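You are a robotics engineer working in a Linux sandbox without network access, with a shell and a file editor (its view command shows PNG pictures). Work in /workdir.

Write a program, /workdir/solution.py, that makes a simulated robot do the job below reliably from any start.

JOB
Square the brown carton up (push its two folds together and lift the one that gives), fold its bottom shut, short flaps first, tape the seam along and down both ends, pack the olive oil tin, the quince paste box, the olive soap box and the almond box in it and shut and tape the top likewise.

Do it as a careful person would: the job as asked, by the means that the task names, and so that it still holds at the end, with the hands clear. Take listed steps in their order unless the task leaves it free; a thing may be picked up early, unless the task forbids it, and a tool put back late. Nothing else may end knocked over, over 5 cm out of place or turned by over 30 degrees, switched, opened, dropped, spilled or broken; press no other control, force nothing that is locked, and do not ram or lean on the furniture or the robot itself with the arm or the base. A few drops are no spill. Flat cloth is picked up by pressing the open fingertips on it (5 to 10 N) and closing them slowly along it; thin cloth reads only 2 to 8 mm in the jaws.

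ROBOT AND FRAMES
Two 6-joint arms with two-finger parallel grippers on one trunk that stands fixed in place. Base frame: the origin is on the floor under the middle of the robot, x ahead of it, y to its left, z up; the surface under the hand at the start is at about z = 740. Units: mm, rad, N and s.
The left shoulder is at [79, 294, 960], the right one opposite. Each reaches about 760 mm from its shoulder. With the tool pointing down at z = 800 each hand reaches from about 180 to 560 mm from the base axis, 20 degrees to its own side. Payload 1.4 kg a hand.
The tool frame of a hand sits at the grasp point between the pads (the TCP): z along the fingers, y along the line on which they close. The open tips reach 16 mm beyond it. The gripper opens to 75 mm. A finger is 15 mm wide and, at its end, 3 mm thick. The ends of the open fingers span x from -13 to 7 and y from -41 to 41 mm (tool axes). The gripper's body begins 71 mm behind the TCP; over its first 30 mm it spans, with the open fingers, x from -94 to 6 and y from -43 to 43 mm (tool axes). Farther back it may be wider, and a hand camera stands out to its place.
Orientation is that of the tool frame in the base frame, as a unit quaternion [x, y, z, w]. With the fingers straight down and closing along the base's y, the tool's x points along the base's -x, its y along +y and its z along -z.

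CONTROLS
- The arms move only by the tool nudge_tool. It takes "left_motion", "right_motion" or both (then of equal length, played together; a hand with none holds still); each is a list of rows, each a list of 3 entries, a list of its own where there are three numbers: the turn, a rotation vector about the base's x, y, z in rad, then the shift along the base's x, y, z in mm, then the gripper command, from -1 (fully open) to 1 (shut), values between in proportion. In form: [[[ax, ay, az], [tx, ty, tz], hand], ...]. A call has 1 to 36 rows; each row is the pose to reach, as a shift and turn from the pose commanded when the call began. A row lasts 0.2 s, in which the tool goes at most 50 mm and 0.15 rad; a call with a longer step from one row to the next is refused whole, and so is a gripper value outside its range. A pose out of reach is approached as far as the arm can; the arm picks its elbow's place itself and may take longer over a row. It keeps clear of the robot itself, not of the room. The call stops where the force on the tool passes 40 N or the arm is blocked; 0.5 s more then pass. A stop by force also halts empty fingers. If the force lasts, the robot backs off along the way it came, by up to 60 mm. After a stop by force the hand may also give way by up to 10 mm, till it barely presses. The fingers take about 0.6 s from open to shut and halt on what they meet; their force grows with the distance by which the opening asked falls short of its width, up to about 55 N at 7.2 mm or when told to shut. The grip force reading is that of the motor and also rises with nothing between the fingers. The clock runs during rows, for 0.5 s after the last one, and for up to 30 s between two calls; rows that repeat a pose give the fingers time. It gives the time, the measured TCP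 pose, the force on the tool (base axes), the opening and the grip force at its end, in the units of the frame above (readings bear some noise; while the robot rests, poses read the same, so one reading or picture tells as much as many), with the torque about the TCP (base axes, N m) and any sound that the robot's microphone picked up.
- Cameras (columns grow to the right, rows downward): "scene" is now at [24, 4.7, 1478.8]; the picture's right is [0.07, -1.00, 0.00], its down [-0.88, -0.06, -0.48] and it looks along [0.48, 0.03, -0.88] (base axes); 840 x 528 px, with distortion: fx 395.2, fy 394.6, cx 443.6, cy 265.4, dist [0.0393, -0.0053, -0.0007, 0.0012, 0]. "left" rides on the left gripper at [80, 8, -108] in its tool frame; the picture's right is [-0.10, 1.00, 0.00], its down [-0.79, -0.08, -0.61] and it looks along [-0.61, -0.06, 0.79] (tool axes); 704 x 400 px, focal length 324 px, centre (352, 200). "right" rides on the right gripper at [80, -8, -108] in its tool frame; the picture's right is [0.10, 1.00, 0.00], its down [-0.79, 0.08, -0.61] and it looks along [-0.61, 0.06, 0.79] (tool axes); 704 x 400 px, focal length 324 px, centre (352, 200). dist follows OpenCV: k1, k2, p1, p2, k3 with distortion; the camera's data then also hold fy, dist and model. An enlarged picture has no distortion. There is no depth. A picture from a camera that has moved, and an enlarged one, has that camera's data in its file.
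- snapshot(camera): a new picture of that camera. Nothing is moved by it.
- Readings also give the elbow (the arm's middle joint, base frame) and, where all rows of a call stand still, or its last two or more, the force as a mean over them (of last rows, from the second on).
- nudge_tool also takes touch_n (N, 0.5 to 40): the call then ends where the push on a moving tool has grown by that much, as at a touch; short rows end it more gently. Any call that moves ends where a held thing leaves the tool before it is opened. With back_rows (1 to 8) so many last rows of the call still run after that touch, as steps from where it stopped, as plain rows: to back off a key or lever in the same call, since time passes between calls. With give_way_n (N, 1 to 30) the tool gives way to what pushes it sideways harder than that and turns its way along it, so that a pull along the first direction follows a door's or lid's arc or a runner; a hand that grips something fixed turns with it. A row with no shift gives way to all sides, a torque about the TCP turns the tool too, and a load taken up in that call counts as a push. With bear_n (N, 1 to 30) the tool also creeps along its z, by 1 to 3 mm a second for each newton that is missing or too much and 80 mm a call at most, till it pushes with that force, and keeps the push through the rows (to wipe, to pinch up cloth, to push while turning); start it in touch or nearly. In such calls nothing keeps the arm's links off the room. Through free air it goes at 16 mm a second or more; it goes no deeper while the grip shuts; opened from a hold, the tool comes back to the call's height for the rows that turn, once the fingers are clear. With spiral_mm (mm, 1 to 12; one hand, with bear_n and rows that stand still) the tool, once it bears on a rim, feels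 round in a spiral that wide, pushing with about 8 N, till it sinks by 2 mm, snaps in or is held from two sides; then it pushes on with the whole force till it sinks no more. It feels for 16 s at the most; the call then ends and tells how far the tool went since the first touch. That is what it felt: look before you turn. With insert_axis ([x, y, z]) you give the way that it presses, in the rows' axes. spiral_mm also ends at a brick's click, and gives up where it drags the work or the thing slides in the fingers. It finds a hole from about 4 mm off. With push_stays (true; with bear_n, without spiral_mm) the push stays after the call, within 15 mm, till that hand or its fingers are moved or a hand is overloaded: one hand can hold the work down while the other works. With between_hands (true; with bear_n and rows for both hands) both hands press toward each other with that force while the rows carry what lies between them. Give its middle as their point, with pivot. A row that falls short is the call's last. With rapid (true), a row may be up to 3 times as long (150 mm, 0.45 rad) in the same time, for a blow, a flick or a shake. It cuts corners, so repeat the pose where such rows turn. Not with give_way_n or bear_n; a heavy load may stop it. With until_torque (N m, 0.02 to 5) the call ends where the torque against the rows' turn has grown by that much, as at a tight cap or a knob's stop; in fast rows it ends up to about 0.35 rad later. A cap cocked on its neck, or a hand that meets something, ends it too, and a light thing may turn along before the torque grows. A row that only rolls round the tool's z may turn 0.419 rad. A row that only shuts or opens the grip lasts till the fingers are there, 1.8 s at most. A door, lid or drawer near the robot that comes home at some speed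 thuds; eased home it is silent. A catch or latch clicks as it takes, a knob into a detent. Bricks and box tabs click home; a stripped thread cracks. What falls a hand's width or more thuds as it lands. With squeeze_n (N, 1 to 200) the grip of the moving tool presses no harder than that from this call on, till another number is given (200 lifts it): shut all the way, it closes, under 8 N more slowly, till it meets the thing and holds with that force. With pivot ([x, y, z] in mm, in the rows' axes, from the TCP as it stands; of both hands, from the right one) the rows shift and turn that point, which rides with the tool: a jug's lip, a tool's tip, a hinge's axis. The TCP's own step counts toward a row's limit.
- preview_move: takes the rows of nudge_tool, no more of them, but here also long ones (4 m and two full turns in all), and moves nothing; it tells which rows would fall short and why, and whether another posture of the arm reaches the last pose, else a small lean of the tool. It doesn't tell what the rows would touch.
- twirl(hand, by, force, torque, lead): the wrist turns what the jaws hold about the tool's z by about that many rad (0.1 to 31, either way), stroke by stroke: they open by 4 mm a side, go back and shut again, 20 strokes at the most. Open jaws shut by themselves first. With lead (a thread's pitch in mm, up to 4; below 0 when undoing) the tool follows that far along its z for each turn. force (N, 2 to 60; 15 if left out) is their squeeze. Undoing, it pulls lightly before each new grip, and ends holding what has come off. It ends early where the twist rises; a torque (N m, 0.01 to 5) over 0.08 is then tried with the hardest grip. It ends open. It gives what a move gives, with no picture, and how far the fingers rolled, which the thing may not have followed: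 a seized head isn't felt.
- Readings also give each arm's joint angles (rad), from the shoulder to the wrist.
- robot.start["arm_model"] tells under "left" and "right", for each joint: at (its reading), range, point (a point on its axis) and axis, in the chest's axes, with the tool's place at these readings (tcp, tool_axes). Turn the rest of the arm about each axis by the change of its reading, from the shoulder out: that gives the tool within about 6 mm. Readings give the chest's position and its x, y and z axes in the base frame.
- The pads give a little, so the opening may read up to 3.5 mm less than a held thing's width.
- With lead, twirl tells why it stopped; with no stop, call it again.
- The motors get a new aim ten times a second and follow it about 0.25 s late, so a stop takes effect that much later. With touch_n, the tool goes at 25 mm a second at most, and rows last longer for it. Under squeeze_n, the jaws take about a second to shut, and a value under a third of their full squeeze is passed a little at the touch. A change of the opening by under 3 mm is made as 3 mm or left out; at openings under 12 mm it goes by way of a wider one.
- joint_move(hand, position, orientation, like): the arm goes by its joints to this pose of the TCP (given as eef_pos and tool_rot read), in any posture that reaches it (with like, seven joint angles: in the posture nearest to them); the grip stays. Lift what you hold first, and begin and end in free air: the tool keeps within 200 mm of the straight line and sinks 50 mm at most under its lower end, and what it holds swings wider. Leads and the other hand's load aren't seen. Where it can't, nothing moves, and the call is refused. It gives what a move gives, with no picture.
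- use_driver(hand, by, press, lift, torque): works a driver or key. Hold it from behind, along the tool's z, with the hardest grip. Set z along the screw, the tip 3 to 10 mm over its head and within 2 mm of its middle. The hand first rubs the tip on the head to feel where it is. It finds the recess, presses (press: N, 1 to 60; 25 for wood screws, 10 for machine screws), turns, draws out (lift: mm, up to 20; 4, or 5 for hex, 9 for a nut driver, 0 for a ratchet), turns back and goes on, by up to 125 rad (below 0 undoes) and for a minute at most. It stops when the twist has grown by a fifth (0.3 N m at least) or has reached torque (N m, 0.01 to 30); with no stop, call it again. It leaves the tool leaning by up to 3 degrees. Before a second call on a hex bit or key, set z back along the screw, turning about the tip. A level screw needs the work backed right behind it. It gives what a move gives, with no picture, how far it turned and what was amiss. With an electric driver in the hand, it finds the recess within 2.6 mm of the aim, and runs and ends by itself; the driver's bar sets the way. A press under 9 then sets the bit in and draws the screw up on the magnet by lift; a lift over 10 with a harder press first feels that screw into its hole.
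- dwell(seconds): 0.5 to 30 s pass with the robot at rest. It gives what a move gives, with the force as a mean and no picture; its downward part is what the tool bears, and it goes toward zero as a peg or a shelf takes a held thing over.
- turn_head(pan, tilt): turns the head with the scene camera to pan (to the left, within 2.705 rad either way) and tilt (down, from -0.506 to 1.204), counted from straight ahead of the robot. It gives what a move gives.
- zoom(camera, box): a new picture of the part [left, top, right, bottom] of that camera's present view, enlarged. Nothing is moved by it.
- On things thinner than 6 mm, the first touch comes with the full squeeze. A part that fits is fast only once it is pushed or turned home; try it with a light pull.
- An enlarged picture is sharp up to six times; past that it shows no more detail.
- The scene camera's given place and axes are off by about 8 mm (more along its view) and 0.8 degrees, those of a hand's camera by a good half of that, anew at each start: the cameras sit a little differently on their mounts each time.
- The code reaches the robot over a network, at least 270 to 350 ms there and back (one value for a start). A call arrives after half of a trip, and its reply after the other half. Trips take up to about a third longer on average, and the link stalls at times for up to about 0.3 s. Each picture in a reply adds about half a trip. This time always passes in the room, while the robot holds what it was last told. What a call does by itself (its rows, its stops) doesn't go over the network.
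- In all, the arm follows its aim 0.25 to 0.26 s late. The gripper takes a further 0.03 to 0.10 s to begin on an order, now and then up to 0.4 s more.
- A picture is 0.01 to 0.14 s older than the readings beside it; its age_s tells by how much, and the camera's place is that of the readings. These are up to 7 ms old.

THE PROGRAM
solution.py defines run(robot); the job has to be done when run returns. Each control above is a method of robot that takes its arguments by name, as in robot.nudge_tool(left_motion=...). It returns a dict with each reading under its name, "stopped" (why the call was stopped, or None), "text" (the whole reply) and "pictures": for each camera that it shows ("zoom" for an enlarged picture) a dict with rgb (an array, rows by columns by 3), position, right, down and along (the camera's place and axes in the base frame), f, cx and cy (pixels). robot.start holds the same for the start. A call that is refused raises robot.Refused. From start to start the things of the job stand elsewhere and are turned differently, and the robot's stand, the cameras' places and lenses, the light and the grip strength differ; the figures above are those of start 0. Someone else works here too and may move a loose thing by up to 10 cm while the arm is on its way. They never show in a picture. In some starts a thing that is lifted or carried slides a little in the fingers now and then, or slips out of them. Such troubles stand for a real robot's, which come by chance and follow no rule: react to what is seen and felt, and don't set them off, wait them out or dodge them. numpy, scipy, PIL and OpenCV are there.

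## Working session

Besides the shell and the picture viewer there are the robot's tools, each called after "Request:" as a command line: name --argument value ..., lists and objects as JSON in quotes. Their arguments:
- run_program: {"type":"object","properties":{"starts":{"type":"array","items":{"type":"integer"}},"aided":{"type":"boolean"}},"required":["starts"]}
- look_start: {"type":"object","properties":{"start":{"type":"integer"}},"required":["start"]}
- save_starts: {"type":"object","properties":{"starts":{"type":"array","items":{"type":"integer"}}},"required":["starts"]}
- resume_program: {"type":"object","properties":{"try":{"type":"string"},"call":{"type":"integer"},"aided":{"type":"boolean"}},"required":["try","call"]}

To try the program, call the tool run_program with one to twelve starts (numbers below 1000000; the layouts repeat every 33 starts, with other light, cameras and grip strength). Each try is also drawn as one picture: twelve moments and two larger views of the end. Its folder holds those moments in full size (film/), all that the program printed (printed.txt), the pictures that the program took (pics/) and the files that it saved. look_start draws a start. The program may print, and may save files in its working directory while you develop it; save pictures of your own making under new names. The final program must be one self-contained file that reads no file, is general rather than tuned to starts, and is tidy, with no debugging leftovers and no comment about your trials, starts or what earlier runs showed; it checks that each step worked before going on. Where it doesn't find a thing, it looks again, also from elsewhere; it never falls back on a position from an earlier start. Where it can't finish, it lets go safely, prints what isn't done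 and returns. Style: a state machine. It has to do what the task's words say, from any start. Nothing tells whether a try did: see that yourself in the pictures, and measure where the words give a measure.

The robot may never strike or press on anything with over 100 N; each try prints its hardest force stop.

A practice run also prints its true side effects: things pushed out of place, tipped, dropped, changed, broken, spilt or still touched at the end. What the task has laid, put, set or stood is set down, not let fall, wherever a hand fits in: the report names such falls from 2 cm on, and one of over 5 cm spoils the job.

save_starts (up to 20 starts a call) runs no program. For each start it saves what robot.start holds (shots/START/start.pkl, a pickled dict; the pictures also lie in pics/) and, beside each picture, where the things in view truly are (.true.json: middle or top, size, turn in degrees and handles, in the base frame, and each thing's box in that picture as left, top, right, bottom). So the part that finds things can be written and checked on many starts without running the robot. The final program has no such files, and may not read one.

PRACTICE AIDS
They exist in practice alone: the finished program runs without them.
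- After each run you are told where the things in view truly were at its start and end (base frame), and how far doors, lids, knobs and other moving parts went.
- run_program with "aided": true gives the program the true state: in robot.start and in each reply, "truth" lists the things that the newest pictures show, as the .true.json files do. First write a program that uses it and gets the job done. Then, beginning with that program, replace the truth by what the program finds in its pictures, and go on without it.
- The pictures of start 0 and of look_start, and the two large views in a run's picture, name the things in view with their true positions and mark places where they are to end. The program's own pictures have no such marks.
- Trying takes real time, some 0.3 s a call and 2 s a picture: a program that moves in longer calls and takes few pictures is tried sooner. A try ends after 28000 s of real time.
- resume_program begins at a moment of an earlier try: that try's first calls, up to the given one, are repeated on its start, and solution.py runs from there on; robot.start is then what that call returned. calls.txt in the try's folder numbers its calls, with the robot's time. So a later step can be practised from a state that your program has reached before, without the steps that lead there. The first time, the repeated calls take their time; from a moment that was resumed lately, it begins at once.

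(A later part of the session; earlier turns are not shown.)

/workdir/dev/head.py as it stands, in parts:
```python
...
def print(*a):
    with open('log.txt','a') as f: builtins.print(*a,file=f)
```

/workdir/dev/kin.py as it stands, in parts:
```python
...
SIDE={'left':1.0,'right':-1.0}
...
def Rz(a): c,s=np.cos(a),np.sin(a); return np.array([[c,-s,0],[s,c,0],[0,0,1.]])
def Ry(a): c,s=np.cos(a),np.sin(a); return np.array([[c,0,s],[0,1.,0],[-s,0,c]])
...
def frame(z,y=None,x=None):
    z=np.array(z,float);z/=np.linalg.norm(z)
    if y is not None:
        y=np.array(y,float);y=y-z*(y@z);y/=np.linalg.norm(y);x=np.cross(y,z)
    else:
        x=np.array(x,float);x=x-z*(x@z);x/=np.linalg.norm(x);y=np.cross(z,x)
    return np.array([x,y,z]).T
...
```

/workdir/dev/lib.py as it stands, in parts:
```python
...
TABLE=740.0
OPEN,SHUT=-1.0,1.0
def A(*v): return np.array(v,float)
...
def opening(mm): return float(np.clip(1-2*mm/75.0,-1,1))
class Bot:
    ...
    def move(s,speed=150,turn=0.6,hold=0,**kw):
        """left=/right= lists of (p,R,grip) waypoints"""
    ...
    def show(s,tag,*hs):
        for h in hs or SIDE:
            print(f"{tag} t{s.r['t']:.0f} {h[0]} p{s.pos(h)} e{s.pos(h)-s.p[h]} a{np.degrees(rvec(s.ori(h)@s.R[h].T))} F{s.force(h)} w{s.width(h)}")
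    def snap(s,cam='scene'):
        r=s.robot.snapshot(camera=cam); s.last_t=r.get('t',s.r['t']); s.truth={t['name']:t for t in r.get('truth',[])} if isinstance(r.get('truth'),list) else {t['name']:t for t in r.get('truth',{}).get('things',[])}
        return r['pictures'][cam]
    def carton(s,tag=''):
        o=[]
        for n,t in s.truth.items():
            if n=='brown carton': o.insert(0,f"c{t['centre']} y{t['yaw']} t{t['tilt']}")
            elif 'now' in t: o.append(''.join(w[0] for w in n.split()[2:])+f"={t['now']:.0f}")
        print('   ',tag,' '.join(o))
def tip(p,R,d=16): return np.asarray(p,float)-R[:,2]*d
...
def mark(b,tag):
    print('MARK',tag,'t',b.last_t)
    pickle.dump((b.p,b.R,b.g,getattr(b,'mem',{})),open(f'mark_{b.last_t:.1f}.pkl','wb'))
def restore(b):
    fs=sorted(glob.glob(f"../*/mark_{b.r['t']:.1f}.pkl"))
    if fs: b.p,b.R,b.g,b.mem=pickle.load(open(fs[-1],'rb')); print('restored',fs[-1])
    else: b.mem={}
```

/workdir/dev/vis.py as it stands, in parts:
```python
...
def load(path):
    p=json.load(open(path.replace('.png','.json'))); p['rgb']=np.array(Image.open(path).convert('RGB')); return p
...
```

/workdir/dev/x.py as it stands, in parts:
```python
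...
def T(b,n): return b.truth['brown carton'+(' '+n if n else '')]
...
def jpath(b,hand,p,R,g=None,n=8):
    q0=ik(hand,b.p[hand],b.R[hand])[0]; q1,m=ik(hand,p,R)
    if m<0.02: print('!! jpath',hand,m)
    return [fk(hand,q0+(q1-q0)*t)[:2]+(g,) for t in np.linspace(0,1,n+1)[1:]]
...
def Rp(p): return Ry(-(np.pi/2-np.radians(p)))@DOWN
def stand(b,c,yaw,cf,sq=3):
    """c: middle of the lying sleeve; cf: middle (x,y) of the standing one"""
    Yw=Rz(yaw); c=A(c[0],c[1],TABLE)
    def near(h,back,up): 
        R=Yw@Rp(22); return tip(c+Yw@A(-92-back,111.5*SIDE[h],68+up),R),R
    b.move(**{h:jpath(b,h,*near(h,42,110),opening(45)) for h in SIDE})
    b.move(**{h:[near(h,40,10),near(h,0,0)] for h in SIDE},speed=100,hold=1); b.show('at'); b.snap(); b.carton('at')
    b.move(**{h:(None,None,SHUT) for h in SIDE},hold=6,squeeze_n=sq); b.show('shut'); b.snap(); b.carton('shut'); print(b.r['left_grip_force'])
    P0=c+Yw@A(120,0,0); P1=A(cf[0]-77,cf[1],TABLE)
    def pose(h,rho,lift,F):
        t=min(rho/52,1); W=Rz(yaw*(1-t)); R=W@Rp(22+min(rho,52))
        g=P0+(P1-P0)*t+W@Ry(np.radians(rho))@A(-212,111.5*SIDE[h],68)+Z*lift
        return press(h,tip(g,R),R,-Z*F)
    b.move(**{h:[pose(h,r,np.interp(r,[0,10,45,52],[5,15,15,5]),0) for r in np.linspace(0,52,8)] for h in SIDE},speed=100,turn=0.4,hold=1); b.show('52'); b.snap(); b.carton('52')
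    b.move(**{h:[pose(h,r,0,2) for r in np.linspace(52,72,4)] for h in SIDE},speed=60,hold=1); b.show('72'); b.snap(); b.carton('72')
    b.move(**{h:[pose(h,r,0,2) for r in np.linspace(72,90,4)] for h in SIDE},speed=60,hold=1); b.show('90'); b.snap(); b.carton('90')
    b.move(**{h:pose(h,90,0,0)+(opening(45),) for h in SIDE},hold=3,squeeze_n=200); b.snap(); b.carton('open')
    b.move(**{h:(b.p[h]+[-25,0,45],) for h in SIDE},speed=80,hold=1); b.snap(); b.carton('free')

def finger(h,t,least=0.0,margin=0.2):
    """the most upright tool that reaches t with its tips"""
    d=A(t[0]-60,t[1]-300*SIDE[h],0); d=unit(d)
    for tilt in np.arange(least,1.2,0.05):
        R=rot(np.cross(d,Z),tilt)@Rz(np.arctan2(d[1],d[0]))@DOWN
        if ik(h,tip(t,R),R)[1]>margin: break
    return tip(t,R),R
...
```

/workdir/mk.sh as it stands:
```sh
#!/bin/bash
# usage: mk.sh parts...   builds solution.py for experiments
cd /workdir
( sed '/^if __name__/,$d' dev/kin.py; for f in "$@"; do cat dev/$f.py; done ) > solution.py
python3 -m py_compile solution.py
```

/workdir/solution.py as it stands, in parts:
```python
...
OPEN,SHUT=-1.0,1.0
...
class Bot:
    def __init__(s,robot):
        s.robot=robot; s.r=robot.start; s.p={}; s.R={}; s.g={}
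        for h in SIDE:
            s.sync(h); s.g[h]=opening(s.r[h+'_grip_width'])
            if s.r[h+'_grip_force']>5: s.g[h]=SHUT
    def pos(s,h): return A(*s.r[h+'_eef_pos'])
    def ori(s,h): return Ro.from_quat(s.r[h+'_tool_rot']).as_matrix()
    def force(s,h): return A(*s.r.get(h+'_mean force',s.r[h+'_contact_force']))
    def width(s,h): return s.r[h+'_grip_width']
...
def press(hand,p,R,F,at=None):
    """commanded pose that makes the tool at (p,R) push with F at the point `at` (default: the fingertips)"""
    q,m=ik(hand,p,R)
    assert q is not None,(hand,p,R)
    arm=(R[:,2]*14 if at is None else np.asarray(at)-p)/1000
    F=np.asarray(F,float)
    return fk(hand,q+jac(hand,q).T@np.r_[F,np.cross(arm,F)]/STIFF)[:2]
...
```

View /workdir/m.png

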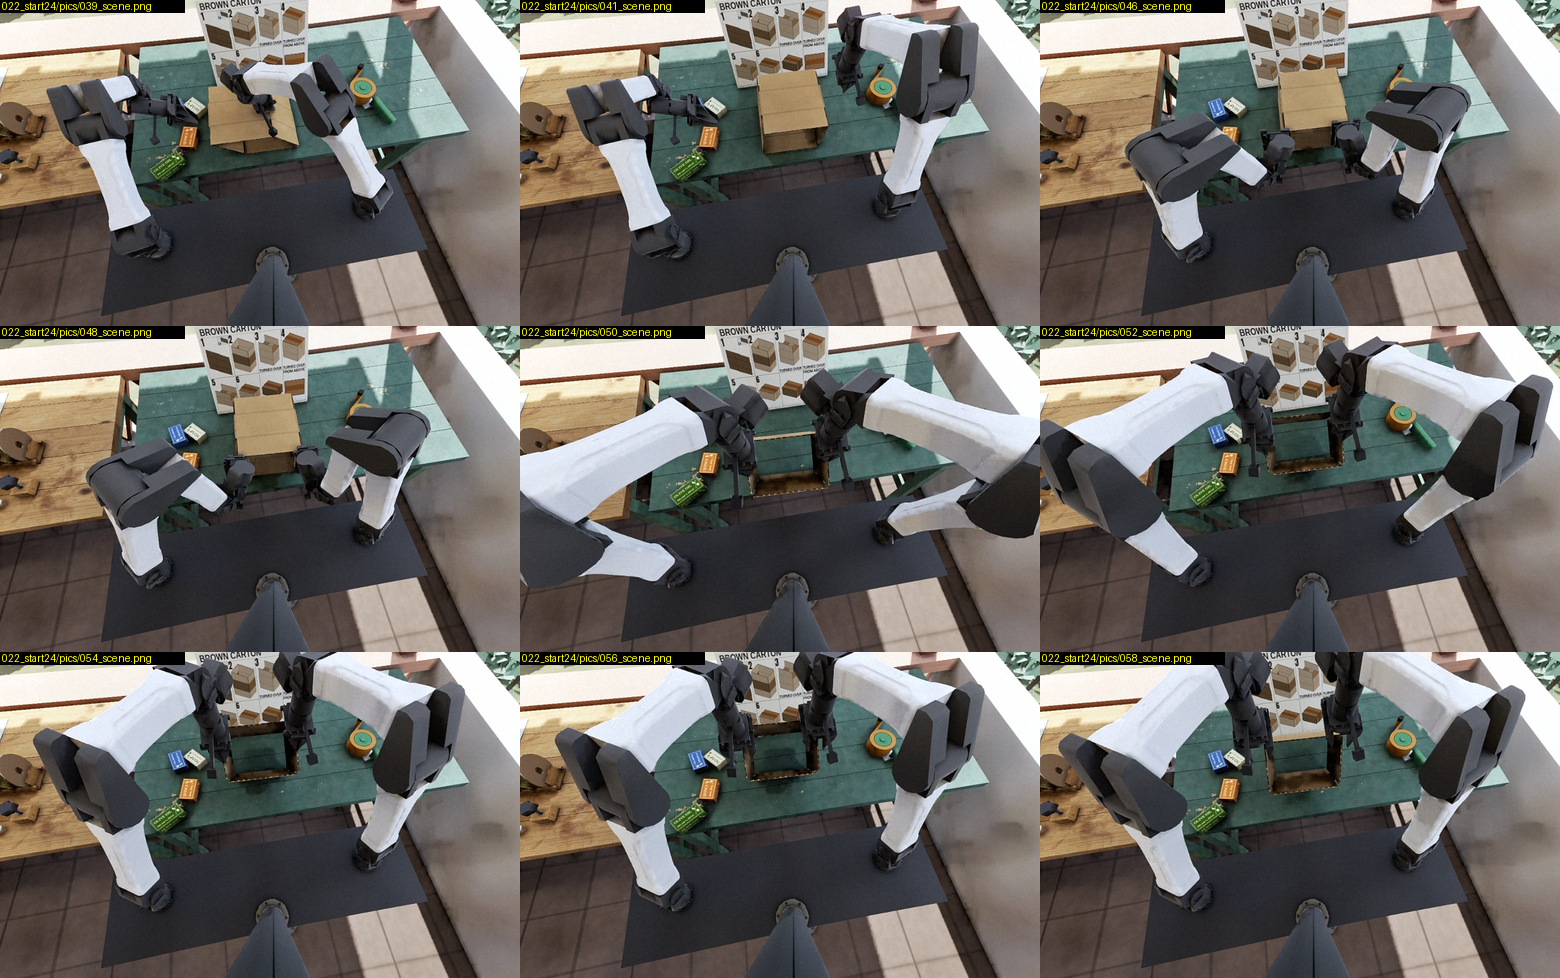

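```bash
cd /workdir; python3 - <<'EOF'
x=open('dev/x.py').read()
i=x.index('def stand'); j=x.index('def finger')
x=x[:i]+'''def stand(b,c,yaw,cf,sq=8):
    """c: middle of the lying sleeve; cf: middle (x,y) of the standing one"""
    Yw=Rz(yaw); c=A(c[0],c[1],TABLE)
    def near(h,back,up): 
        R=Yw@Rp(20); return tip(c+Yw@A(-92-back,111.5*SIDE[h],64+up),R),R
    b.move(**{h:jpath(b,h,*near(h,42,110),opening(45)) for h in SIDE})
    b.move(**{h:[near(h,40,10),near(h,0,0)] for h in SIDE},speed=100,hold=1); b.show('at')
    b.move(**{h:(None,None,SHUT) for h in SIDE},hold=3,squeeze_n=sq); b.show('shut'); b.snap(); b.carton('shut')
    P0=c+Yw@A(120,0,0); P1=A(cf[0]-77,cf[1],TABLE)
    def pose(h,rho,pitch,lift=0):
        t=min(rho/55,1); W=Rz(yaw*(1-t)); R=W@Rp(pitch)
        g=P0+(P1-P0)*t+W@Ry(np.radians(rho))@A(-215,111.5*SIDE[h],68)+Z*lift
        return tip(g,R),R
    b.move(**{h:[pose(h,r,20+r,np.interp(r,[0,10,45,55],[5,15,15,-2])) for r in np.linspace(0,55,8)] for h in SIDE},speed=100,turn=0.4,hold=1); b.show('55'); b.snap(); b.carton('55')
    for h in SIDE:
        b.move(**{h:[(None,None,opening(20))]*3+[pose(h,55,38,-2),(None,None,SHUT)]},hold=4); b.show('regrip',h)
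    b.snap(); b.carton('regripped')
    b.move(**{h:[pose(h,r,r-17,-2) for r in np.linspace(55,90,5)] for h in SIDE},speed=80,hold=1); b.show('90'); b.snap(); b.carton('90')
    b.move(**{h:(None,None,opening(45)) for h in SIDE},hold=3,squeeze_n=200)
    b.move(**{h:(b.p[h]+[-15,0,50],Rp(65)) for h in SIDE},speed=80,hold=1); b.snap(); b.carton('free')
'''+x[j:]
open('dev/x.py','w').write(x)
EOF
cat > dev/e2.py <<'EOF'
def run(robot):
    b=Bot(robot); restore(b); b.snap()
    c=A(*T(b,'')['centre'])
    b.move(right=(b.p['right']+[0,-60,60],),left=(b.p['left']+[0,0,100],))
    stand(b,c,np.radians(T(b,'')['yaw']+90),(440,-45)); mark(b,'stood')
EOF
./mk.sh head lib x e2; grep " 72.2 " runs/022_start24/calls.txt
```

```text
30 72.2 s nudge_tool
```

Request:
resume_program --try "022_start24" --call 30 --aided true

```text
start 24: the program ran to its end; ended at 111 s after 16 calls; force stops 0; side effects: none; picture: runs/023_start24/film.png
truly, at the start (base frame, mm): brown carton middle [476.0, -173.0, 742.0], turned -91.0 degrees; olive oil tin middle [433.0, 90.0, 759.0], turned -55.0 degrees; brown carton inside top [431.0, -172.0, 818.0], turned -91.0 degrees; quince paste box middle [453.0, 250.0, 756.0], turned -12.0 degrees; olive soap box middle [578.0, 66.0, 755.0], turned 79.0 degrees; almond box middle [581.0, 227.0, 759.0], turned -165.0 degrees; brown carton left bottom flap middle [391.0, -136.0, 748.0], turned to 0.0 degrees (shut 90.0, open 0.0); brown carton front bottom flap middle [387.0, -171.0, 742.0], turned to 0.0 degrees (shut 90.0, open 0.0); brown carton left wall middle [476.0, -137.0, 748.0], turned to 2.0 degrees (shut 90.0, open 0.0); brown carton back bottom flap middle [385.0, -321.0, 751.0], turned to 0.0 degrees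 (shut 90.0, open 0.0); brown carton back wall middle [474.0, -322.0, 751.0], turned to 178.0 degrees (shut 90.0, open 0.0); brown carton left top flap middle [561.0, -138.0, 748.0], turned to 0.0 degrees (shut 90.0, open 0.0); brown carton front top flap middle [565.0, -174.0, 742.0], turned to 0.0 degrees (shut 90.0, open 0.0); brown carton back top flap middle [563.0, -323.0, 751.0], turned to 0.0 degrees (shut 90.0, open 0.0); green tape gun middle [520.0, -512.0, 769.0], turned 15.0 degrees
truly, at the end (base frame, mm): brown carton middle [370.0, -43.0, 866.0], turned -92.0 degrees; olive oil tin middle [346.0, 324.0, 759.0], turned -56.0 degrees; brown carton inside top [447.0, -45.0, 911.0], turned -92.0 degrees; quince paste box middle [453.0, 250.0, 756.0], turned -12.0 degrees; olive soap box middle [601.0, 222.0, 755.0], turned 41.0 degrees; almond box middle [595.0, 291.0, 759.0], turned -165.0 degrees; brown carton left bottom flap middle [451.0, 67.0, 951.0], turned to -0.9 degrees (shut 90.0, open 0.0); brown carton right bottom flap middle [443.0, -157.0, 951.0], turned to -0.1 degrees (shut 90.0, open 0.0); brown carton front bottom flap middle [370.0, -43.0, 955.0], turned to 0.1 degrees (shut 90.0, open 0.0); brown carton left wall middle [451.0, 67.0, 866.0], turned to 90.1 degrees (shut 90.0, open 0.0); brown carton right wall middle [443.0, -157.0, 866.0], turned to 90.1 degrees (shut 90.0, open 0.0); brown carton back bottom flap middle [523.0, -48.0, 955.0], turned to 0.8 degrees (shut 90.0, open 0.0); brown carton back wall middle [524.0, -48.0, 866.0], turned to 89.9 degrees (shut 90.0, open 0.0); brown carton left top flap middle [451.0, 67.0, 782.0], turned to 0.0 degrees (shut 90.0, open 0.0); brown carton right top flap middle [443.0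, -157.0, 782.0], turned to 0.1 degrees (shut 90.0, open 0.0); brown carton front top flap middle [371.0, -43.0, 778.0], turned to 1.4 degrees (shut 90.0, open 0.0)
truly, parts that move: brown carton left bottom flap turns from 90 (shut) to 0 (open) degrees: 0 at the start, -1.7 to 0.8 on the way, -0.9 at the end; brown carton front bottom flap turns from 90 (shut) to 0 (open) degrees: 0 at the start, 0 to 0.1 on the way, 0.1 at the end; brown carton left wall turns from 90 (shut) to 0 (open) degrees: 2 at the start, 2 to 135 on the way, 90.1 at the end; brown carton back bottom flap turns from 90 (shut) to 0 (open) degrees: 0 at the start, 0 to 0.8 on the way, 0.8 at the end; brown carton back wall turns from 90 (shut) to 0 (open) degrees: 178 at the start, 45 to 178 on the way, 89.9 at the end; brown carton left top flap turns from 90 (shut) to 0 (open) degrees: 0 at the start, 0 to 0 on the way, 0 at the end; brown carton front top flap turns from 90 (shut) to 0 (open) degrees: 0 at the start, 0 to 2 on the way, 1.4 at the end; brown carton back top flap turns from 90 (shut) to 0 (open) degrees: 0 at the start, 0 to 0 on the way, 0 at the end
```

```bash
cd /workdir; ./lg 48 | cut -c1-270; ./pm 3 3 520; tail -3 $(ls -d runs/* | tail -1)/calls.txt
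```

```text
/workdir/runs/023_start24
restored ../022_start24/mark_72.2.pkl
at t83 l p[373.2  48.5 813.5] e[-1.7  1.3  4. ] a[-0.3 -0.2 -0.6] F[-0.5  1.4  2.1] w44.6
at t83 r p[ 370.5 -175.2  817.2] e[3.4 0.5 7.7] a[ 0.3 -0.8 -0.2] F[-2.2  0.   1.6] w44.6
shut t87 l p[374.3  46.9 812.6] e[-0.6 -0.3  3.1] a[-0.5  0.1 -0.6] F[-0.9  0.4  0.4] w3.0
shut t87 r p[ 371.5 -173.   817.4] e[4.4 2.7 7.9] a[ 0.7 -1.   0.4] F[-0.8  0.5  0.6] w3.0
    shut c[487.0, -67.0, 742.0] y-93.0 t0 rbf=-1 lbf=-2 rw=88 lw=88 fbf=0 bbf=1 bw=92 rtf=0 ltf=0 ftf=0 btf=0
55 t91 l p[292.1  63.9 972.6] e[ 0.9 -2.6  4. ] a[-1.4 -1.  -0.8] F[-2.   0.6 -0.3] w3.0
55 t91 r p[ 295.2 -153.1  974.9] e[4.  3.4 6.3] a[ 0.8 -1.4 -0.1] F[-1.9 -0.7 -0.6] w3.0
    55 c[302.0, -44.0, 843.0] y-92.0 t55 rbf=-1 lbf=-0 rw=90 lw=90 fbf=0 bbf=1 bw=90 rtf=0 ltf=0 ftf=2
regrip t97 l p[284.4  63.6 965.5] e[ 1.6 -2.9  2.5] a[-1.4  0.2 -0.4] F[ 0.1 -1.2  0.3] w3.3
regrip t102 r p[ 287.1 -152.   970.4] e[4.3 4.5 7.4] a[ 1.2 -0.7  0.2] F[0.7 1.  0.3] w3.3
    regripped c[301.0, -43.0, 843.0] y-92.0 t55 rbf=-2 lbf=0 rw=90 lw=90 fbf=0 bbf=1 bw=90 rtf=0 ltf=0 ftf=2
90 t106 l p[425.1  65.6 975.4] e[-1.2 -0.9  7.1] a[-1.1 -0.8 -0.3] F[-3.2  1.5 -1.3] w3.3
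90 t106 r p[ 430.2 -154.3  976.1] e[3.9 2.2 7.8] a[ 0.1 -1.3 -0.2] F[-5.2 -0.9 -3. ] w3.3
    90 c[370.0, -42.0, 867.0] y-92.0 t89 rbf=-0 lbf=-1 rw=90 lw=90 fbf=0 bbf=1 bw=90 rtf=0 ltf=0 ftf=1
    free c[370.0, -43.0, 866.0] y-92.0 t90 lbf=-1 rbf=-0 fbf=0 lw=90 rw=90 bbf=1 bw=90 ltf=0 rtf=0 ftf=1
MARK stood t 110.6
44 108.8 s nudge_tool
45 110.6 s nudge_tool
46 110.9 s snapshot
```

View /workdir/m.png

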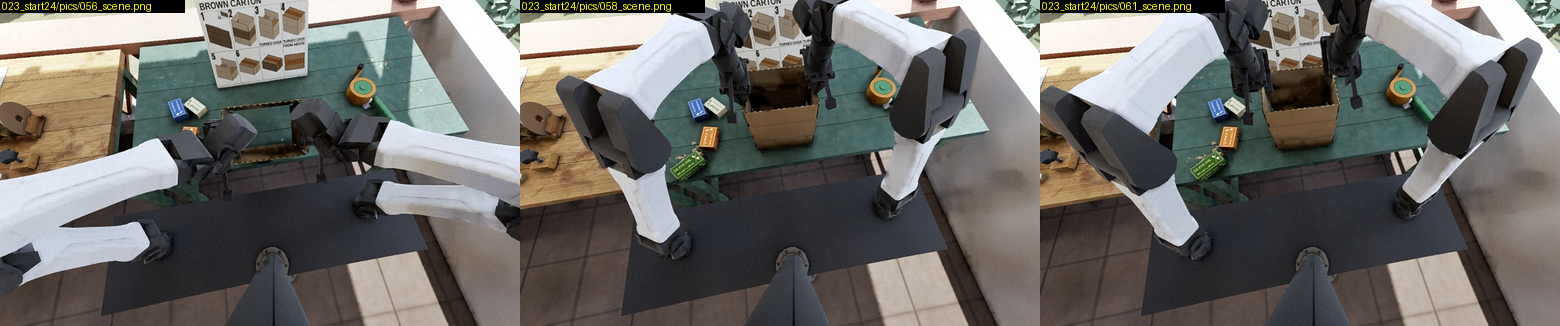

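```bash
cd /workdir; cat >> dev/x.py <<'EOF'
def mid(b):
    """middle of the standing carton and its yaw from the truth"""
    f,k=A(*T(b,'')['centre']),A(*T(b,'back wall')['centre'])
    return (f+k)/2,np.radians(T(b,'')['yaw']+90)
def shorts(b,c,yaw,zh,over=135):
    Yw=Rz(yaw)
    def pose(h,deg,off=0,r=52):
        n=Yw@A(0,-SIDE[h],0); a=np.radians(deg); t=np.interp(deg,[0,90,135],[0.9,0.55,0.45]); f=np.interp(deg,[0,90],[0.25,0.1])
        R=frame(n*np.sin(t)-Z*np.cos(t)+Yw@X*f,x=-n)
        p=A(c[0],c[1],zh)-n*112+(Z*np.cos(a)+n*np.sin(a))*r+(Z*np.sin(a)-n*np.cos(a))*(5+off)
        return tip(p,R),R,SHUT
    b.move(**{h:[(b.p[h]+[0,SIDE[h]*50,10],)] for h in SIDE})
    b.move(**{h:jpath(b,h,*pose(h,0,30)) for h in SIDE},hold=1); b.snap(); b.carton('ready')
    b.move(**{h:[pose(h,d) for d in np.linspace(0,90,7)] for h in SIDE},speed=80,hold=1); b.snap(); b.carton('90'); b.show('90')
    b.move(**{h:[pose(h,d) for d in np.linspace(90,over,4)] for h in SIDE},speed=80,hold=2); b.snap(); b.carton('over'); b.show('over')
    b.move(**{h:[pose(h,d) for d in np.linspace(over,90,4)]+[pose(h,90,90,20)] for h in SIDE},speed=100,hold=1); b.snap(); b.carton('free')
def longs(b,c,yaw,zh):
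    Yw=Rz(yaw)
    def pose(h,deg,off=0,r=50):
        n=Yw@A(-SIDE[h],0,0); s=Yw@A(0,-SIDE[h],0); a=np.radians(deg)
        t=np.interp(deg,[0,60],[0.25,0.0]) if h=='left' else np.interp(deg,[0,60],[0.6,0.3])
        R=frame(s*0.9-Z*0.7+n*t,x=-s)
        p=A(c[0],c[1],zh)-n*77-s*8+(Z*np.cos(a)+n*np.sin(a))*r+(Z*np.sin(a)-n*np.cos(a))*(5+off)
        return tip(p,R),R,SHUT
    def high(h):
        p,R,g=pose(h,0,25); return p+Z*55+Yw@A(0,SIDE[h]*30,0),R,g
    b.move(**{h:jpath(b,h,*high(h)) for h in SIDE})
    b.move(**{h:pose(h,0,25) for h in SIDE},hold=1); b.snap(); b.carton('ready')
    b.move(**{h:[pose(h,d) for d in np.linspace(0,45,4)] for h in SIDE},speed=80,hold=1); b.snap(); b.carton('45'); b.show('45')
    b.move(**{h:[pose(h,d) for d in np.linspace(45,90,4)]+[pose(h,90,-10)] for h in SIDE},speed=80,hold=2); b.snap(); b.carton('90'); b.show('90')
    b.move(**{h:[pose(h,d) for d in np.linspace(90,30,4)]+[high(h)] for h in SIDE},speed=100,hold=1); b.snap(); b.carton('free')
EOF
cat > dev/e2.py <<'EOF'
def run(robot):
    b=Bot(robot); restore(b); b.snap()
    c,yaw=mid(b); print(c,yaw)
    shorts(b,c,yaw,913); mark(b,'shorts')
    c,yaw=mid(b)
    longs(b,c,yaw,917); mark(b,'longs')
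EOF
./mk.sh head lib x e2
```

```text
(no output)
```

Request:
resume_program --try "023_start24" --call 45 --aided true

```text
start 24: the program crashed; ended at 126 s after 10 calls; force stops 0; side effects: none; picture: runs/024_start24/film.png
truly, at the start (base frame, mm): brown carton middle [476.0, -173.0, 742.0], turned -91.0 degrees; olive oil tin middle [433.0, 90.0, 759.0], turned -55.0 degrees; brown carton inside top [431.0, -172.0, 818.0], turned -91.0 degrees; quince paste box middle [453.0, 250.0, 756.0], turned -12.0 degrees; olive soap box middle [578.0, 66.0, 755.0], turned 79.0 degrees; almond box middle [581.0, 227.0, 759.0], turned -165.0 degrees; brown carton left bottom flap middle [391.0, -136.0, 748.0], turned to 0.0 degrees (shut 90.0, open 0.0); brown carton front bottom flap middle [387.0, -171.0, 742.0], turned to 0.0 degrees (shut 90.0, open 0.0); brown carton left wall middle [476.0, -137.0, 748.0], turned to 2.0 degrees (shut 90.0, open 0.0); brown carton back bottom flap middle [385.0, -321.0, 751.0], turned to 0.0 degrees (shut 90.0, open 0.0); brown carton back wall middle [474.0, -322.0, 751.0], turned to 178.0 degrees (shut 90.0, open 0.0); brown carton left top flap middle [561.0, -138.0, 748.0], turned to 0.0 degrees (shut 90.0, open 0.0); brown carton front top flap middle [565.0, -174.0, 742.0], turned to 0.0 degrees (shut 90.0, open 0.0); brown carton back top flap middle [563.0, -323.0, 751.0], turned to 0.0 degrees (shut 90.0, open 0.0); green tape gun middle [520.0, -512.0, 769.0], turned 15.0 degrees
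truly, at the end (base frame, mm): brown carton middle [362.0, -93.0, 866.0], turned -87.0 degrees; olive oil tin middle [346.0, 324.0, 759.0], turned -56.0 degrees; brown carton inside top [439.0, -89.0, 911.0], turned -87.0 degrees; quince paste box middle [453.0, 250.0, 756.0], turned -12.0 degrees; olive soap box middle [601.0, 222.0, 755.0], turned 41.0 degrees; almond box middle [595.0, 291.0, 759.0], turned -165.0 degrees; brown carton left bottom flap middle [434.0, 13.0, 951.0], turned to 8.3 degrees (shut 90.0, open 0.0); brown carton right bottom flap middle [445.0, -173.0, 934.0], turned to 56.9 degrees (shut 90.0, open 0.0); brown carton back bottom flap middle [517.0, -94.0, 955.0], turned to -1.5 degrees (shut 90.0, open 0.0); brown carton front bottom flap middle [362.0, -93.0, 955.0], turned to 0.1 degrees (shut 90.0, open 0.0); brown carton left wall middle [434.0, 18.0, 866.0], turned to 86.8 degrees (shut 90.0, open 0.0); brown carton right wall middle [445.0, -205.0, 866.0], turned to 86.8 degrees (shut 90.0, open 0.0); brown carton back wall middle [516.0, -94.0, 866.0], turned to 93.2 degrees (shut 90.0, open 0.0); brown carton left top flap middle [434.0, 18.0, 782.0], turned to 0.0 degrees (shut 90.0, open 0.0); brown carton right top flap middle [445.0, -205.0, 782.0], turned to 0.1 degrees (shut 90.0, open 0.0); brown carton back top flap middle [515.0, -94.0, 778.0], turned to 1.2 degrees (shut 90.0, open 0.0)
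truly, parts that move: brown carton left bottom flap turns from 90 (shut) to 0 (open) degrees: 0 at the start, -1.7 to 22.1 on the way, 8.3 at the end; brown carton front bottom flap turns from 90 (shut) to 0 (open) degrees: 0 at the start, 0 to 0.1 on the way, 0.1 at the end; brown carton left wall turns from 90 (shut) to 0 (open) degrees: 2 at the start, 2 to 90.5 on the way, 86.8 at the end; brown carton back bottom flap turns from 90 (shut) to 0 (open) degrees: 0 at the start, -1.5 to 0.8 on the way, -1.5 at the end; brown carton back wall turns from 90 (shut) to 0 (open) degrees: 178 at the start, 89.5 to 178 on the way, 93.2 at the end; brown carton left top flap turns from 90 (shut) to 0 (open) degrees: 0 at the start, 0 to 0 on the way, 0 at the end; brown carton front top flap turns from 90 (shut) to 0 (open) degrees: 0 at the start, 0 to 2 on the way, 1.4 at the end; brown carton back top flap turns from 90 (shut) to 0 (open) degrees: 0 at the start, 0 to 3 on the way, 1.2 at the end
Traceback (most recent call last):
  File "solution.py", line 321, in run
    longs(b,c,yaw,917); mark(b,'longs')
    ~~~~~^^^^^^^^^^^^^
  File "solution.py", line 311, in longs
    b.move(**{h:jpath(b,h,*high(h)) for h in SIDE})
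                ~~~~~^^^^^^^^^^^^^^
  File "solution.py", line 195, in jpath
    return [fk(hand,q0+(q1-q0)*t)[:2]+(g,) for t in np.linspace(0,1,n+1)[1:]]
                        ~~^~~
TypeError: unsupported operand type(s) for -: 'NoneType' and 'float'
```

```bash
cd /workdir; ./lg 48 | cut -c1-270; ./pm 8 3 520; tail -3 $(ls -d runs/* | tail -1)/calls.txt
```

```text
/workdir/runs/024_start24
restored ../023_start24/mark_110.6.pkl
[447.  -45.5 866. ] -0.03490658503988659
    ready c[370.0, -43.0, 866.0] y-92.0 t90 lbf=-1 rbf=-0 lw=90 rw=90 fbf=0 bbf=1 ltf=0 rtf=0 bw=90 ftf=1
    90 c[369.0, -49.0, 866.0] y-91.0 t90 rbf=62 lbf=17 lw=87 rw=87 bbf=-1 fbf=0 bw=93 ltf=0 rtf=0 btf=0
90 t120 l p[458.4  58.9 939.8] e[10.6 36.1  8.2] a[ 4.8 -0.9  3.7] F[-3.5  9.4  2.3] w0.0
90 t120 r p[ 453.7 -134.6  948.5] e[ 10.7 -20.9  16.9] a[-2.2 -2.2 -2.5] F[-5.2 -6.9  1.8] w0.0
    over c[372.0, -54.0, 866.0] y-91.0 t90 rbf=106 lbf=22 lw=88 rw=88 bbf=-2 bw=92 fbf=0 rtf=0 ltf=0 btf=3
over t122 l p[464.7  58.  927.3] e[16.5 24.9 33.2] a[ 1.2 -3.   3.3] F[ 1.5  7.1 11.2] w0.0
over t122 r p[ 457.8 -127.2  922.1] e[15.1 -3.2 28. ] a[ 1.  -3.5 -1.1] F[-0.7 -2.4  6.2] w0.0
    free c[362.0, -93.0, 866.0] y-87.0 t90 lbf=8 rbf=57 bbf=-2 fbf=0 lw=87 rw=87 bw=93 ltf=0 rtf=0 btf=1
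MARK shorts t 125.4
!! jpath left -0.9003021763347868
53 122.5 s snapshot
54 125.4 s nudge_tool
55 125.7 s snapshot
```

View /workdir/m.png

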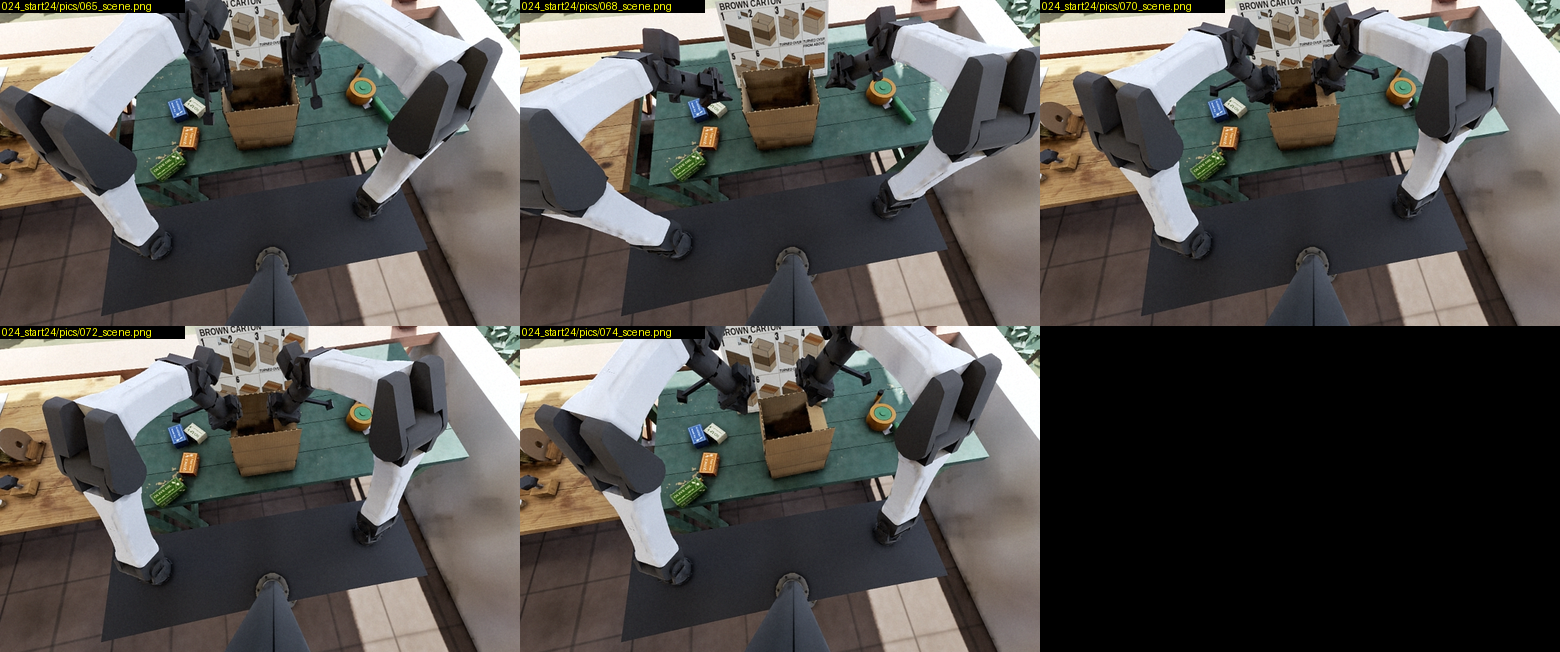

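```bash
cd /workdir; python3 - <<'EOF'
x=open('dev/x.py').read()
i=x.index('def shorts')
x=x[:i]+'''def shorts(b,c,yaw,zh,over=138):
    Yw=Rz(yaw)
    def pose(h,deg,F=0,off=0,r=58):
        n=Yw@A(0,-SIDE[h],0); a=np.radians(deg); t=np.interp(deg,[0,45,90,135],[0.9,0.75,0.55,0.45]); f=np.interp(deg,[0,90],[0.25,0.1])
        R=frame(n*np.sin(t)-Z*np.cos(t)+Yw@X*f,x=-n); out=Z*np.sin(a)-n*np.cos(a)
        p=A(c[0],c[1],zh)-n*112+(Z*np.cos(a)+n*np.sin(a))*r+out*(4+off)
        return press(h,tip(p,R),R,-out*F)+(SHUT,)
    b.move(**{h:[(b.p[h]+[0,SIDE[h]*50,10],)] for h in SIDE})
    b.move(**{h:jpath(b,h,*pose(h,0,0,30)) for h in SIDE},hold=1)
    b.move(**{h:[pose(h,d,np.interp(d,[0,40],[2,4])) for d in np.linspace(0,45,4)] for h in SIDE},speed=80,hold=1); b.snap(); b.carton('45'); b.show('45')
    b.move(**{h:[pose(h,d,4) for d in np.linspace(45,90,4)] for h in SIDE},speed=80,hold=1); b.snap(); b.carton('90'); b.show('90')
    b.move(**{h:[pose(h,d,4) for d in np.linspace(90,over,4)] for h in SIDE},speed=80,hold=2); b.snap(); b.carton('over'); b.show('over')
    b.move(**{h:[pose(h,d) for d in np.linspace(over,90,4)]+[pose(h,90,0,90,20)] for h in SIDE},speed=100,hold=1); b.snap(); b.carton('free')
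def holdR(Yw,lean,beta=0.85):
    return Yw@Ry(-lean)@frame(A(0,-np.sin(beta),-np.cos(beta)),x=Y)
def longs(b,c,yaw,zh,ys=50):
    Yw=Rz(yaw); O=A(c[0],c[1],zh)
    def pose(h,deg,F=0,off=0,lean=0.7):
        n=Yw@X*SIDE[h]; a=np.radians(deg); out=Z*np.sin(a)-n*np.cos(a)
        r=np.interp(deg,[30,90],[55,42]) if h=='left' else 55
        p=O+Yw@Y*(ys+15*SIDE[h])-n*77+(Z*np.cos(a)+n*np.sin(a))*r+out*(4+off)
        if h=='left':
            R=holdR(Yw,lean); s=np.sign(R[:,1]@n); t=p+R[:,1]*s*39
            return press(h,tip(t,R),R,-out*F,p)+(OPEN,)
        R=Yw@Rz(1.0)@Rp(42)
        return press(h,tip(p,R),R,-out*F)+(SHUT,)
    def high(h):
        p,R,g=pose(h,0,0,25); return p+Z*50+Yw@A(0,SIDE[h]*30,0),R,g
    b.move(**{h:jpath(b,h,*high(h)) for h in SIDE})
    b.move(**{h:pose(h,0,0,25) for h in SIDE},hold=1); b.snap(); b.carton('ready')
    b.move(**{h:[pose(h,d,np.interp(d,[0,40],[2,5])) for d in np.linspace(0,45,4)] for h in SIDE},speed=80,hold=1); b.snap(); b.carton('45'); b.show('45')
    b.move(**{h:[pose(h,d,6) for d in np.linspace(45,90,4)] for h in SIDE},speed=80,hold=2); b.snap(); b.carton('90'); b.show('90')
    R=holdR(Yw,0); hold=press('left',tip(O+Yw@Y*(ys+15)+Z*4,R),R,-Z*13)
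    b.move(left=[pose('left',90,6,0,l) for l in (0.5,0.3,0.1)]+[hold],speed=80,hold=1); b.snap(); b.carton('level'); b.show('level')
    b.move(right=[pose('right',90,0,15),(pose('right',90,0,60)[0]-Y*100,)],speed=100,hold=1); b.snap(); b.carton('held'); b.show('held')
'''
open('dev/x.py','w').write(x)
EOF
./mk.sh head lib x e2
cat > dev/dry.py <<'EOF'
"""dry run of solution.py with a perfect fake robot: reports reach trouble"""
import sys,pickle,os,numpy as np,json
sys.path.insert(0,'/workdir')
from scipy.spatial.transform import Rotation as Ro
os.chdir('/tmp')
import solution as S, builtins
S.print=lambda *a: builtins.print(*a) if a and str(a[0]).startswith('!!') else None
class Fake:
    class Refused(Exception): pass
    def __init__(s,p,R,truth):
        s.p=dict(p); s.R=dict(R); s.truth=truth; s.start=s.reply()
    def reply(s):
        r={'t':0.0,'stopped':None,'text':'','truth':s.truth,'pictures':{c:None for c in('scene','left','right')}}
        for h in s.p: r.update({h+'_eef_pos':s.p[h],h+'_tool_rot':Ro.from_matrix(s.R[h]).as_quat(),h+'_grip_width':20,h+'_grip_force':0,h+'_contact_force':[0,0,0],h+'_torque':[0,0,0]})
        return r
    def snapshot(s,**k): return s.reply()
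    def zoom(s,**k): return s.reply()
    def nudge_tool(s,**k):
        for h in s.p:
            if h+'_motion' in k: w=k[h+'_motion'][-1]; s.p[h]=s.p[h]+w[1]; s.R[h]=Ro.from_rotvec(w[0]).as_matrix()@s.R[h]
        return s.reply()
p,R,g,_=pickle.load(open('/workdir/runs/'+sys.argv[1],'rb'))
truth=[dict(name='brown carton',centre=[370,-43,866],yaw=-92,tilt=90),dict(name='brown carton back wall',centre=[524,-48,866]),dict(name='green tape gun',centre=[520,-512,769],yaw=15,handles=[[436,-553,769]])]
S.run(Fake(p,R,truth))
EOF
python3 dev/dry.py 023_start24/mark_110.6.pkl
```

```text
(no output)
```

Request:
resume_program --try "023_start24" --call 45 --aided true

```text
start 24: the program ran to its end; ended at 147 s after 22 calls; force stops 0; side effects: produce carton left bottom is still touched; produce carton front bottom is still touched; produce carton back bottom is still touched; picture: runs/025_start24/film.png
truly, at the start (base frame, mm): brown carton middle [476.0, -173.0, 742.0], turned -91.0 degrees; olive oil tin middle [433.0, 90.0, 759.0], turned -55.0 degrees; brown carton inside top [431.0, -172.0, 818.0], turned -91.0 degrees; quince paste box middle [453.0, 250.0, 756.0], turned -12.0 degrees; olive soap box middle [578.0, 66.0, 755.0], turned 79.0 degrees; almond box middle [581.0, 227.0, 759.0], turned -165.0 degrees; brown carton left bottom flap middle [391.0, -136.0, 748.0], turned to 0.0 degrees (shut 90.0, open 0.0); brown carton front bottom flap middle [387.0, -171.0, 742.0], turned to 0.0 degrees (shut 90.0, open 0.0); brown carton left wall middle [476.0, -137.0, 748.0], turned to 2.0 degrees (shut 90.0, open 0.0); brown carton back bottom flap middle [385.0, -321.0, 751.0], turned to 0.0 degrees (shut 90.0, open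 0.0); brown carton back wall middle [474.0, -322.0, 751.0], turned to 178.0 degrees (shut 90.0, open 0.0); brown carton left top flap middle [561.0, -138.0, 748.0], turned to 0.0 degrees (shut 90.0, open 0.0); brown carton front top flap middle [565.0, -174.0, 742.0], turned to 0.0 degrees (shut 90.0, open 0.0); brown carton back top flap middle [563.0, -323.0, 751.0], turned to 0.0 degrees (shut 90.0, open 0.0); green tape gun middle [520.0, -512.0, 769.0], turned 15.0 degrees
truly, at the end (base frame, mm): brown carton middle [365.0, -35.0, 866.0], turned -108.0 degrees; olive oil tin middle [346.0, 324.0, 759.0], turned -56.0 degrees; brown carton inside top [438.0, -59.0, 911.0], turned -108.0 degrees; quince paste box middle [453.0, 250.0, 756.0], turned -12.0 degrees; olive soap box middle [601.0, 222.0, 755.0], turned 41.0 degrees; almond box middle [595.0, 291.0, 759.0], turned -165.0 degrees; brown carton left bottom flap middle [465.0, 22.0, 888.0], turned to 131.6 degrees (shut 90.0, open 0.0); brown carton back bottom flap middle [504.0, -76.0, 954.0], turned to 14.7 degrees (shut 90.0, open 0.0); brown carton left wall middle [474.0, 49.0, 866.0], turned to 91.3 degrees (shut 90.0, open 0.0); brown carton front bottom flap middle [368.0, -36.0, 955.0], turned to 3.8 degrees (shut 90.0, open 0.0); brown carton right bottom flap middle [415.0, -128.0, 924.0], turned to 74.3 degrees (shut 90.0, open 0.0); brown carton left top flap middle [474.0, 49.0, 781.0], turned to 0.0 degrees (shut 90.0, open 0.0); brown carton back wall middle [513.0, -79.0, 866.0], turned to 88.7 degrees (shut 90.0, open 0.0); brown carton front top flap middle [368.0, -36.0, 778.0], turned to 3.5 degrees (shut 90.0, open 0.0); brown carton right wall middle [405.0, -163.0, 866.0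], turned to 91.3 degrees (shut 90.0, open 0.0); brown carton back top flap middle [513.0, -79.0, 778.0], turned to -0.6 degrees (shut 90.0, open 0.0)
truly, parts that move: brown carton left bottom flap turns from 90 (shut) to 0 (open) degrees: 0 at the start, -1.7 to 145.6 on the way, 131.6 at the end; brown carton front bottom flap turns from 90 (shut) to 0 (open) degrees: 0 at the start, 0 to 8.1 on the way, 3.8 at the end; brown carton left wall turns from 90 (shut) to 0 (open) degrees: 2 at the start, 2 to 135 on the way, 91.3 at the end; brown carton back bottom flap turns from 90 (shut) to 0 (open) degrees: 0 at the start, 0 to 14.7 on the way, 14.7 at the end; brown carton back wall turns from 90 (shut) to 0 (open) degrees: 178 at the start, 45 to 178 on the way, 88.7 at the end; brown carton left top flap turns from 90 (shut) to 0 (open) degrees: 0 at the start, 0 to 0 on the way, 0 at the end; brown carton front top flap turns from 90 (shut) to 0 (open) degrees: 0 at the start, -1.2 to 3.5 on the way, 3.5 at the end; brown carton back top flap turns from 90 (shut) to 0 (open) degrees: 0 at the start, -0.6 to 1.7 on the way, -0.6 at the end
```

```bash
cd /workdir; ./lg 48 | cut -c1-270; ./pm 9 3 520; tail -3 $(ls -d runs/* | tail -1)/calls.txt
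```

```text
/workdir/runs/025_start24
restored ../023_start24/mark_110.6.pkl
[447.  -45.5 866. ] -0.03490658503988659
    45 c[370.0, -43.0, 866.0] y-92.0 t90 lbf=31 rbf=36 lw=90 fbf=0 bbf=1 bw=90 ltf=0 rtf=0 ftf=2 btf=0
45 t120 l p[447.8  50.7 967.8] e[ 9.7 18.7  8.8] a[ 1.7 -1.4  2.2] F[-2.7  5.7  1.3] w0.0
45 t120 r p[ 443.6 -132.7  973.4] e[ 10.5 -10.3  13. ] a[-0.2 -1.8 -1.2] F[-2.6 -4.5  0.6] w0.0
    90 c[371.0, -43.0, 866.0] y-92.0 t90 lbf=85 rbf=83 lw=90 fbf=0 bbf=1 bw=90 ltf=0 rtf=0 ftf=1 btf=1
90 t122 l p[449.1  25.5 937.6] e[10.5  0.3 24.9] a[-2.1 -2.9  0. ] F[-2.4  3.3  4.6] w0.0
90 t122 r p[ 446.6 -108.1  939.3] e[12.9  6.3 23.8] a[ 3.  -2.9  0.3] F[-3.  -2.2  2.7] w0.0
    over c[371.0, -43.0, 866.0] y-92.0 t90 lbf=146 lw=90 ltf=0 bw=90 rtf=0 fbf=0 bbf=1 ftf=1 btf=1
over t125 l p[447.7  35.1 892.8] e[  7.2 -19.7  21.2] a[-5.1 -1.8 -1.4] F[-0.4 -2.4  2.9] w0.0
over t125 r p[ 445.  -121.5  896.9] e[11.9 21.2 22.8] a[ 5.4 -2.6  1.4] F[-0.4  2.8  2.9] w0.0
    free c[371.0, -42.0, 866.0] y-92.0 t90 lbf=79 rbf=74 fbf=0 bbf=1 lw=90 rw=90 bw=90 ltf=0 rtf=0 ftf=1
MARK shorts t 128.4
    ready c[371.0, -42.0, 866.0] y-92.0 t90 bbf=1 fbf=0 lbf=79 bw=90 rbf=74 lw=90 rw=90 btf=1 ltf=0 ftf=1
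    45 c[367.0, -43.0, 866.0] y-99.0 t90 bbf=12 lbf=80 fbf=8 bw=90 lw=90 rbf=74 rw=90 ltf=0 btf=1 ftf=-1
45 t136 l p[409.2  32.  988.9] e[-29.4 -13.6  12.1] a[-3.6  5.8 -5.1] F[-11.1   3.9   7.3] w74.9
45 t136 r p[520.5 -33.6 990.5] e[71.  -7.2 53.7] a[  3.5 -16.3  -4.4] F[ 8.8 -2.2  3.9] w0.0
  >> ['stopped in row 9 (right hand): the arm was blocked (hand on ']
    90 c[367.0, -43.0, 866.0] y-100.0 t90 bbf=0 lbf=79 fbf=2 lw=90 bw=90 rbf=74 ltf=0 ftf=-1 rw=90 btf=1
90 t140 l p[401.7  15.6 956. ] e[0. 0. 0.] a[0. 0. 0.] F[-6.7  1.5 12.6] w74.9
90 t140 r p[ 532.2  -33.5 1002.8] e[0. 0. 0.] a[0. 0. 0.] F[ 6.7 -4.7 11.9] w0.0
    level c[380.0, -35.0, 866.0] y-104.0 t90 lbf=133 bbf=8 lw=90 fbf=4 bw=90 ltf=0 rbf=74 ftf=-1 btf=2 rw=90
level t143 l p[432.8  40.2 911.6] e[  7.5 -22.3  38.9] a[-5.8 -4.2 -2.6] F[-5.3 -1.2 10.6] w74.9
level t143 r p[ 533.3  -35.5 1003.6] e[ 1.1 -2.   0.8] a[ 0.3 -0.1 -0.1] F[ 0.6  0.1 -0.9] w0.0
    held c[365.0, -35.0, 866.0] y-108.0 t90 lbf=132 bbf=15 lw=91 fbf=4 rbf=74 ltf=0 bw=89 ftf=4 rw=91 btf=-1
held t147 l p[423.4  36.1 910.9] e[ -1.9 -26.4  38.2] a[-6.6 -3.4 -5. ] F[-5.1 -0.2 10.4] w74.9
held t147 r p[ 485.  -109.7 1006. ] e[20.6 10.9 14.3] a[ 2.1 -5.7  1.2] F[4.2 3.1 1.1] w0.0
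MARK longs t 146.8
65 143.5 s snapshot
66 146.8 s nudge_tool
67 147.1 s snapshot
```

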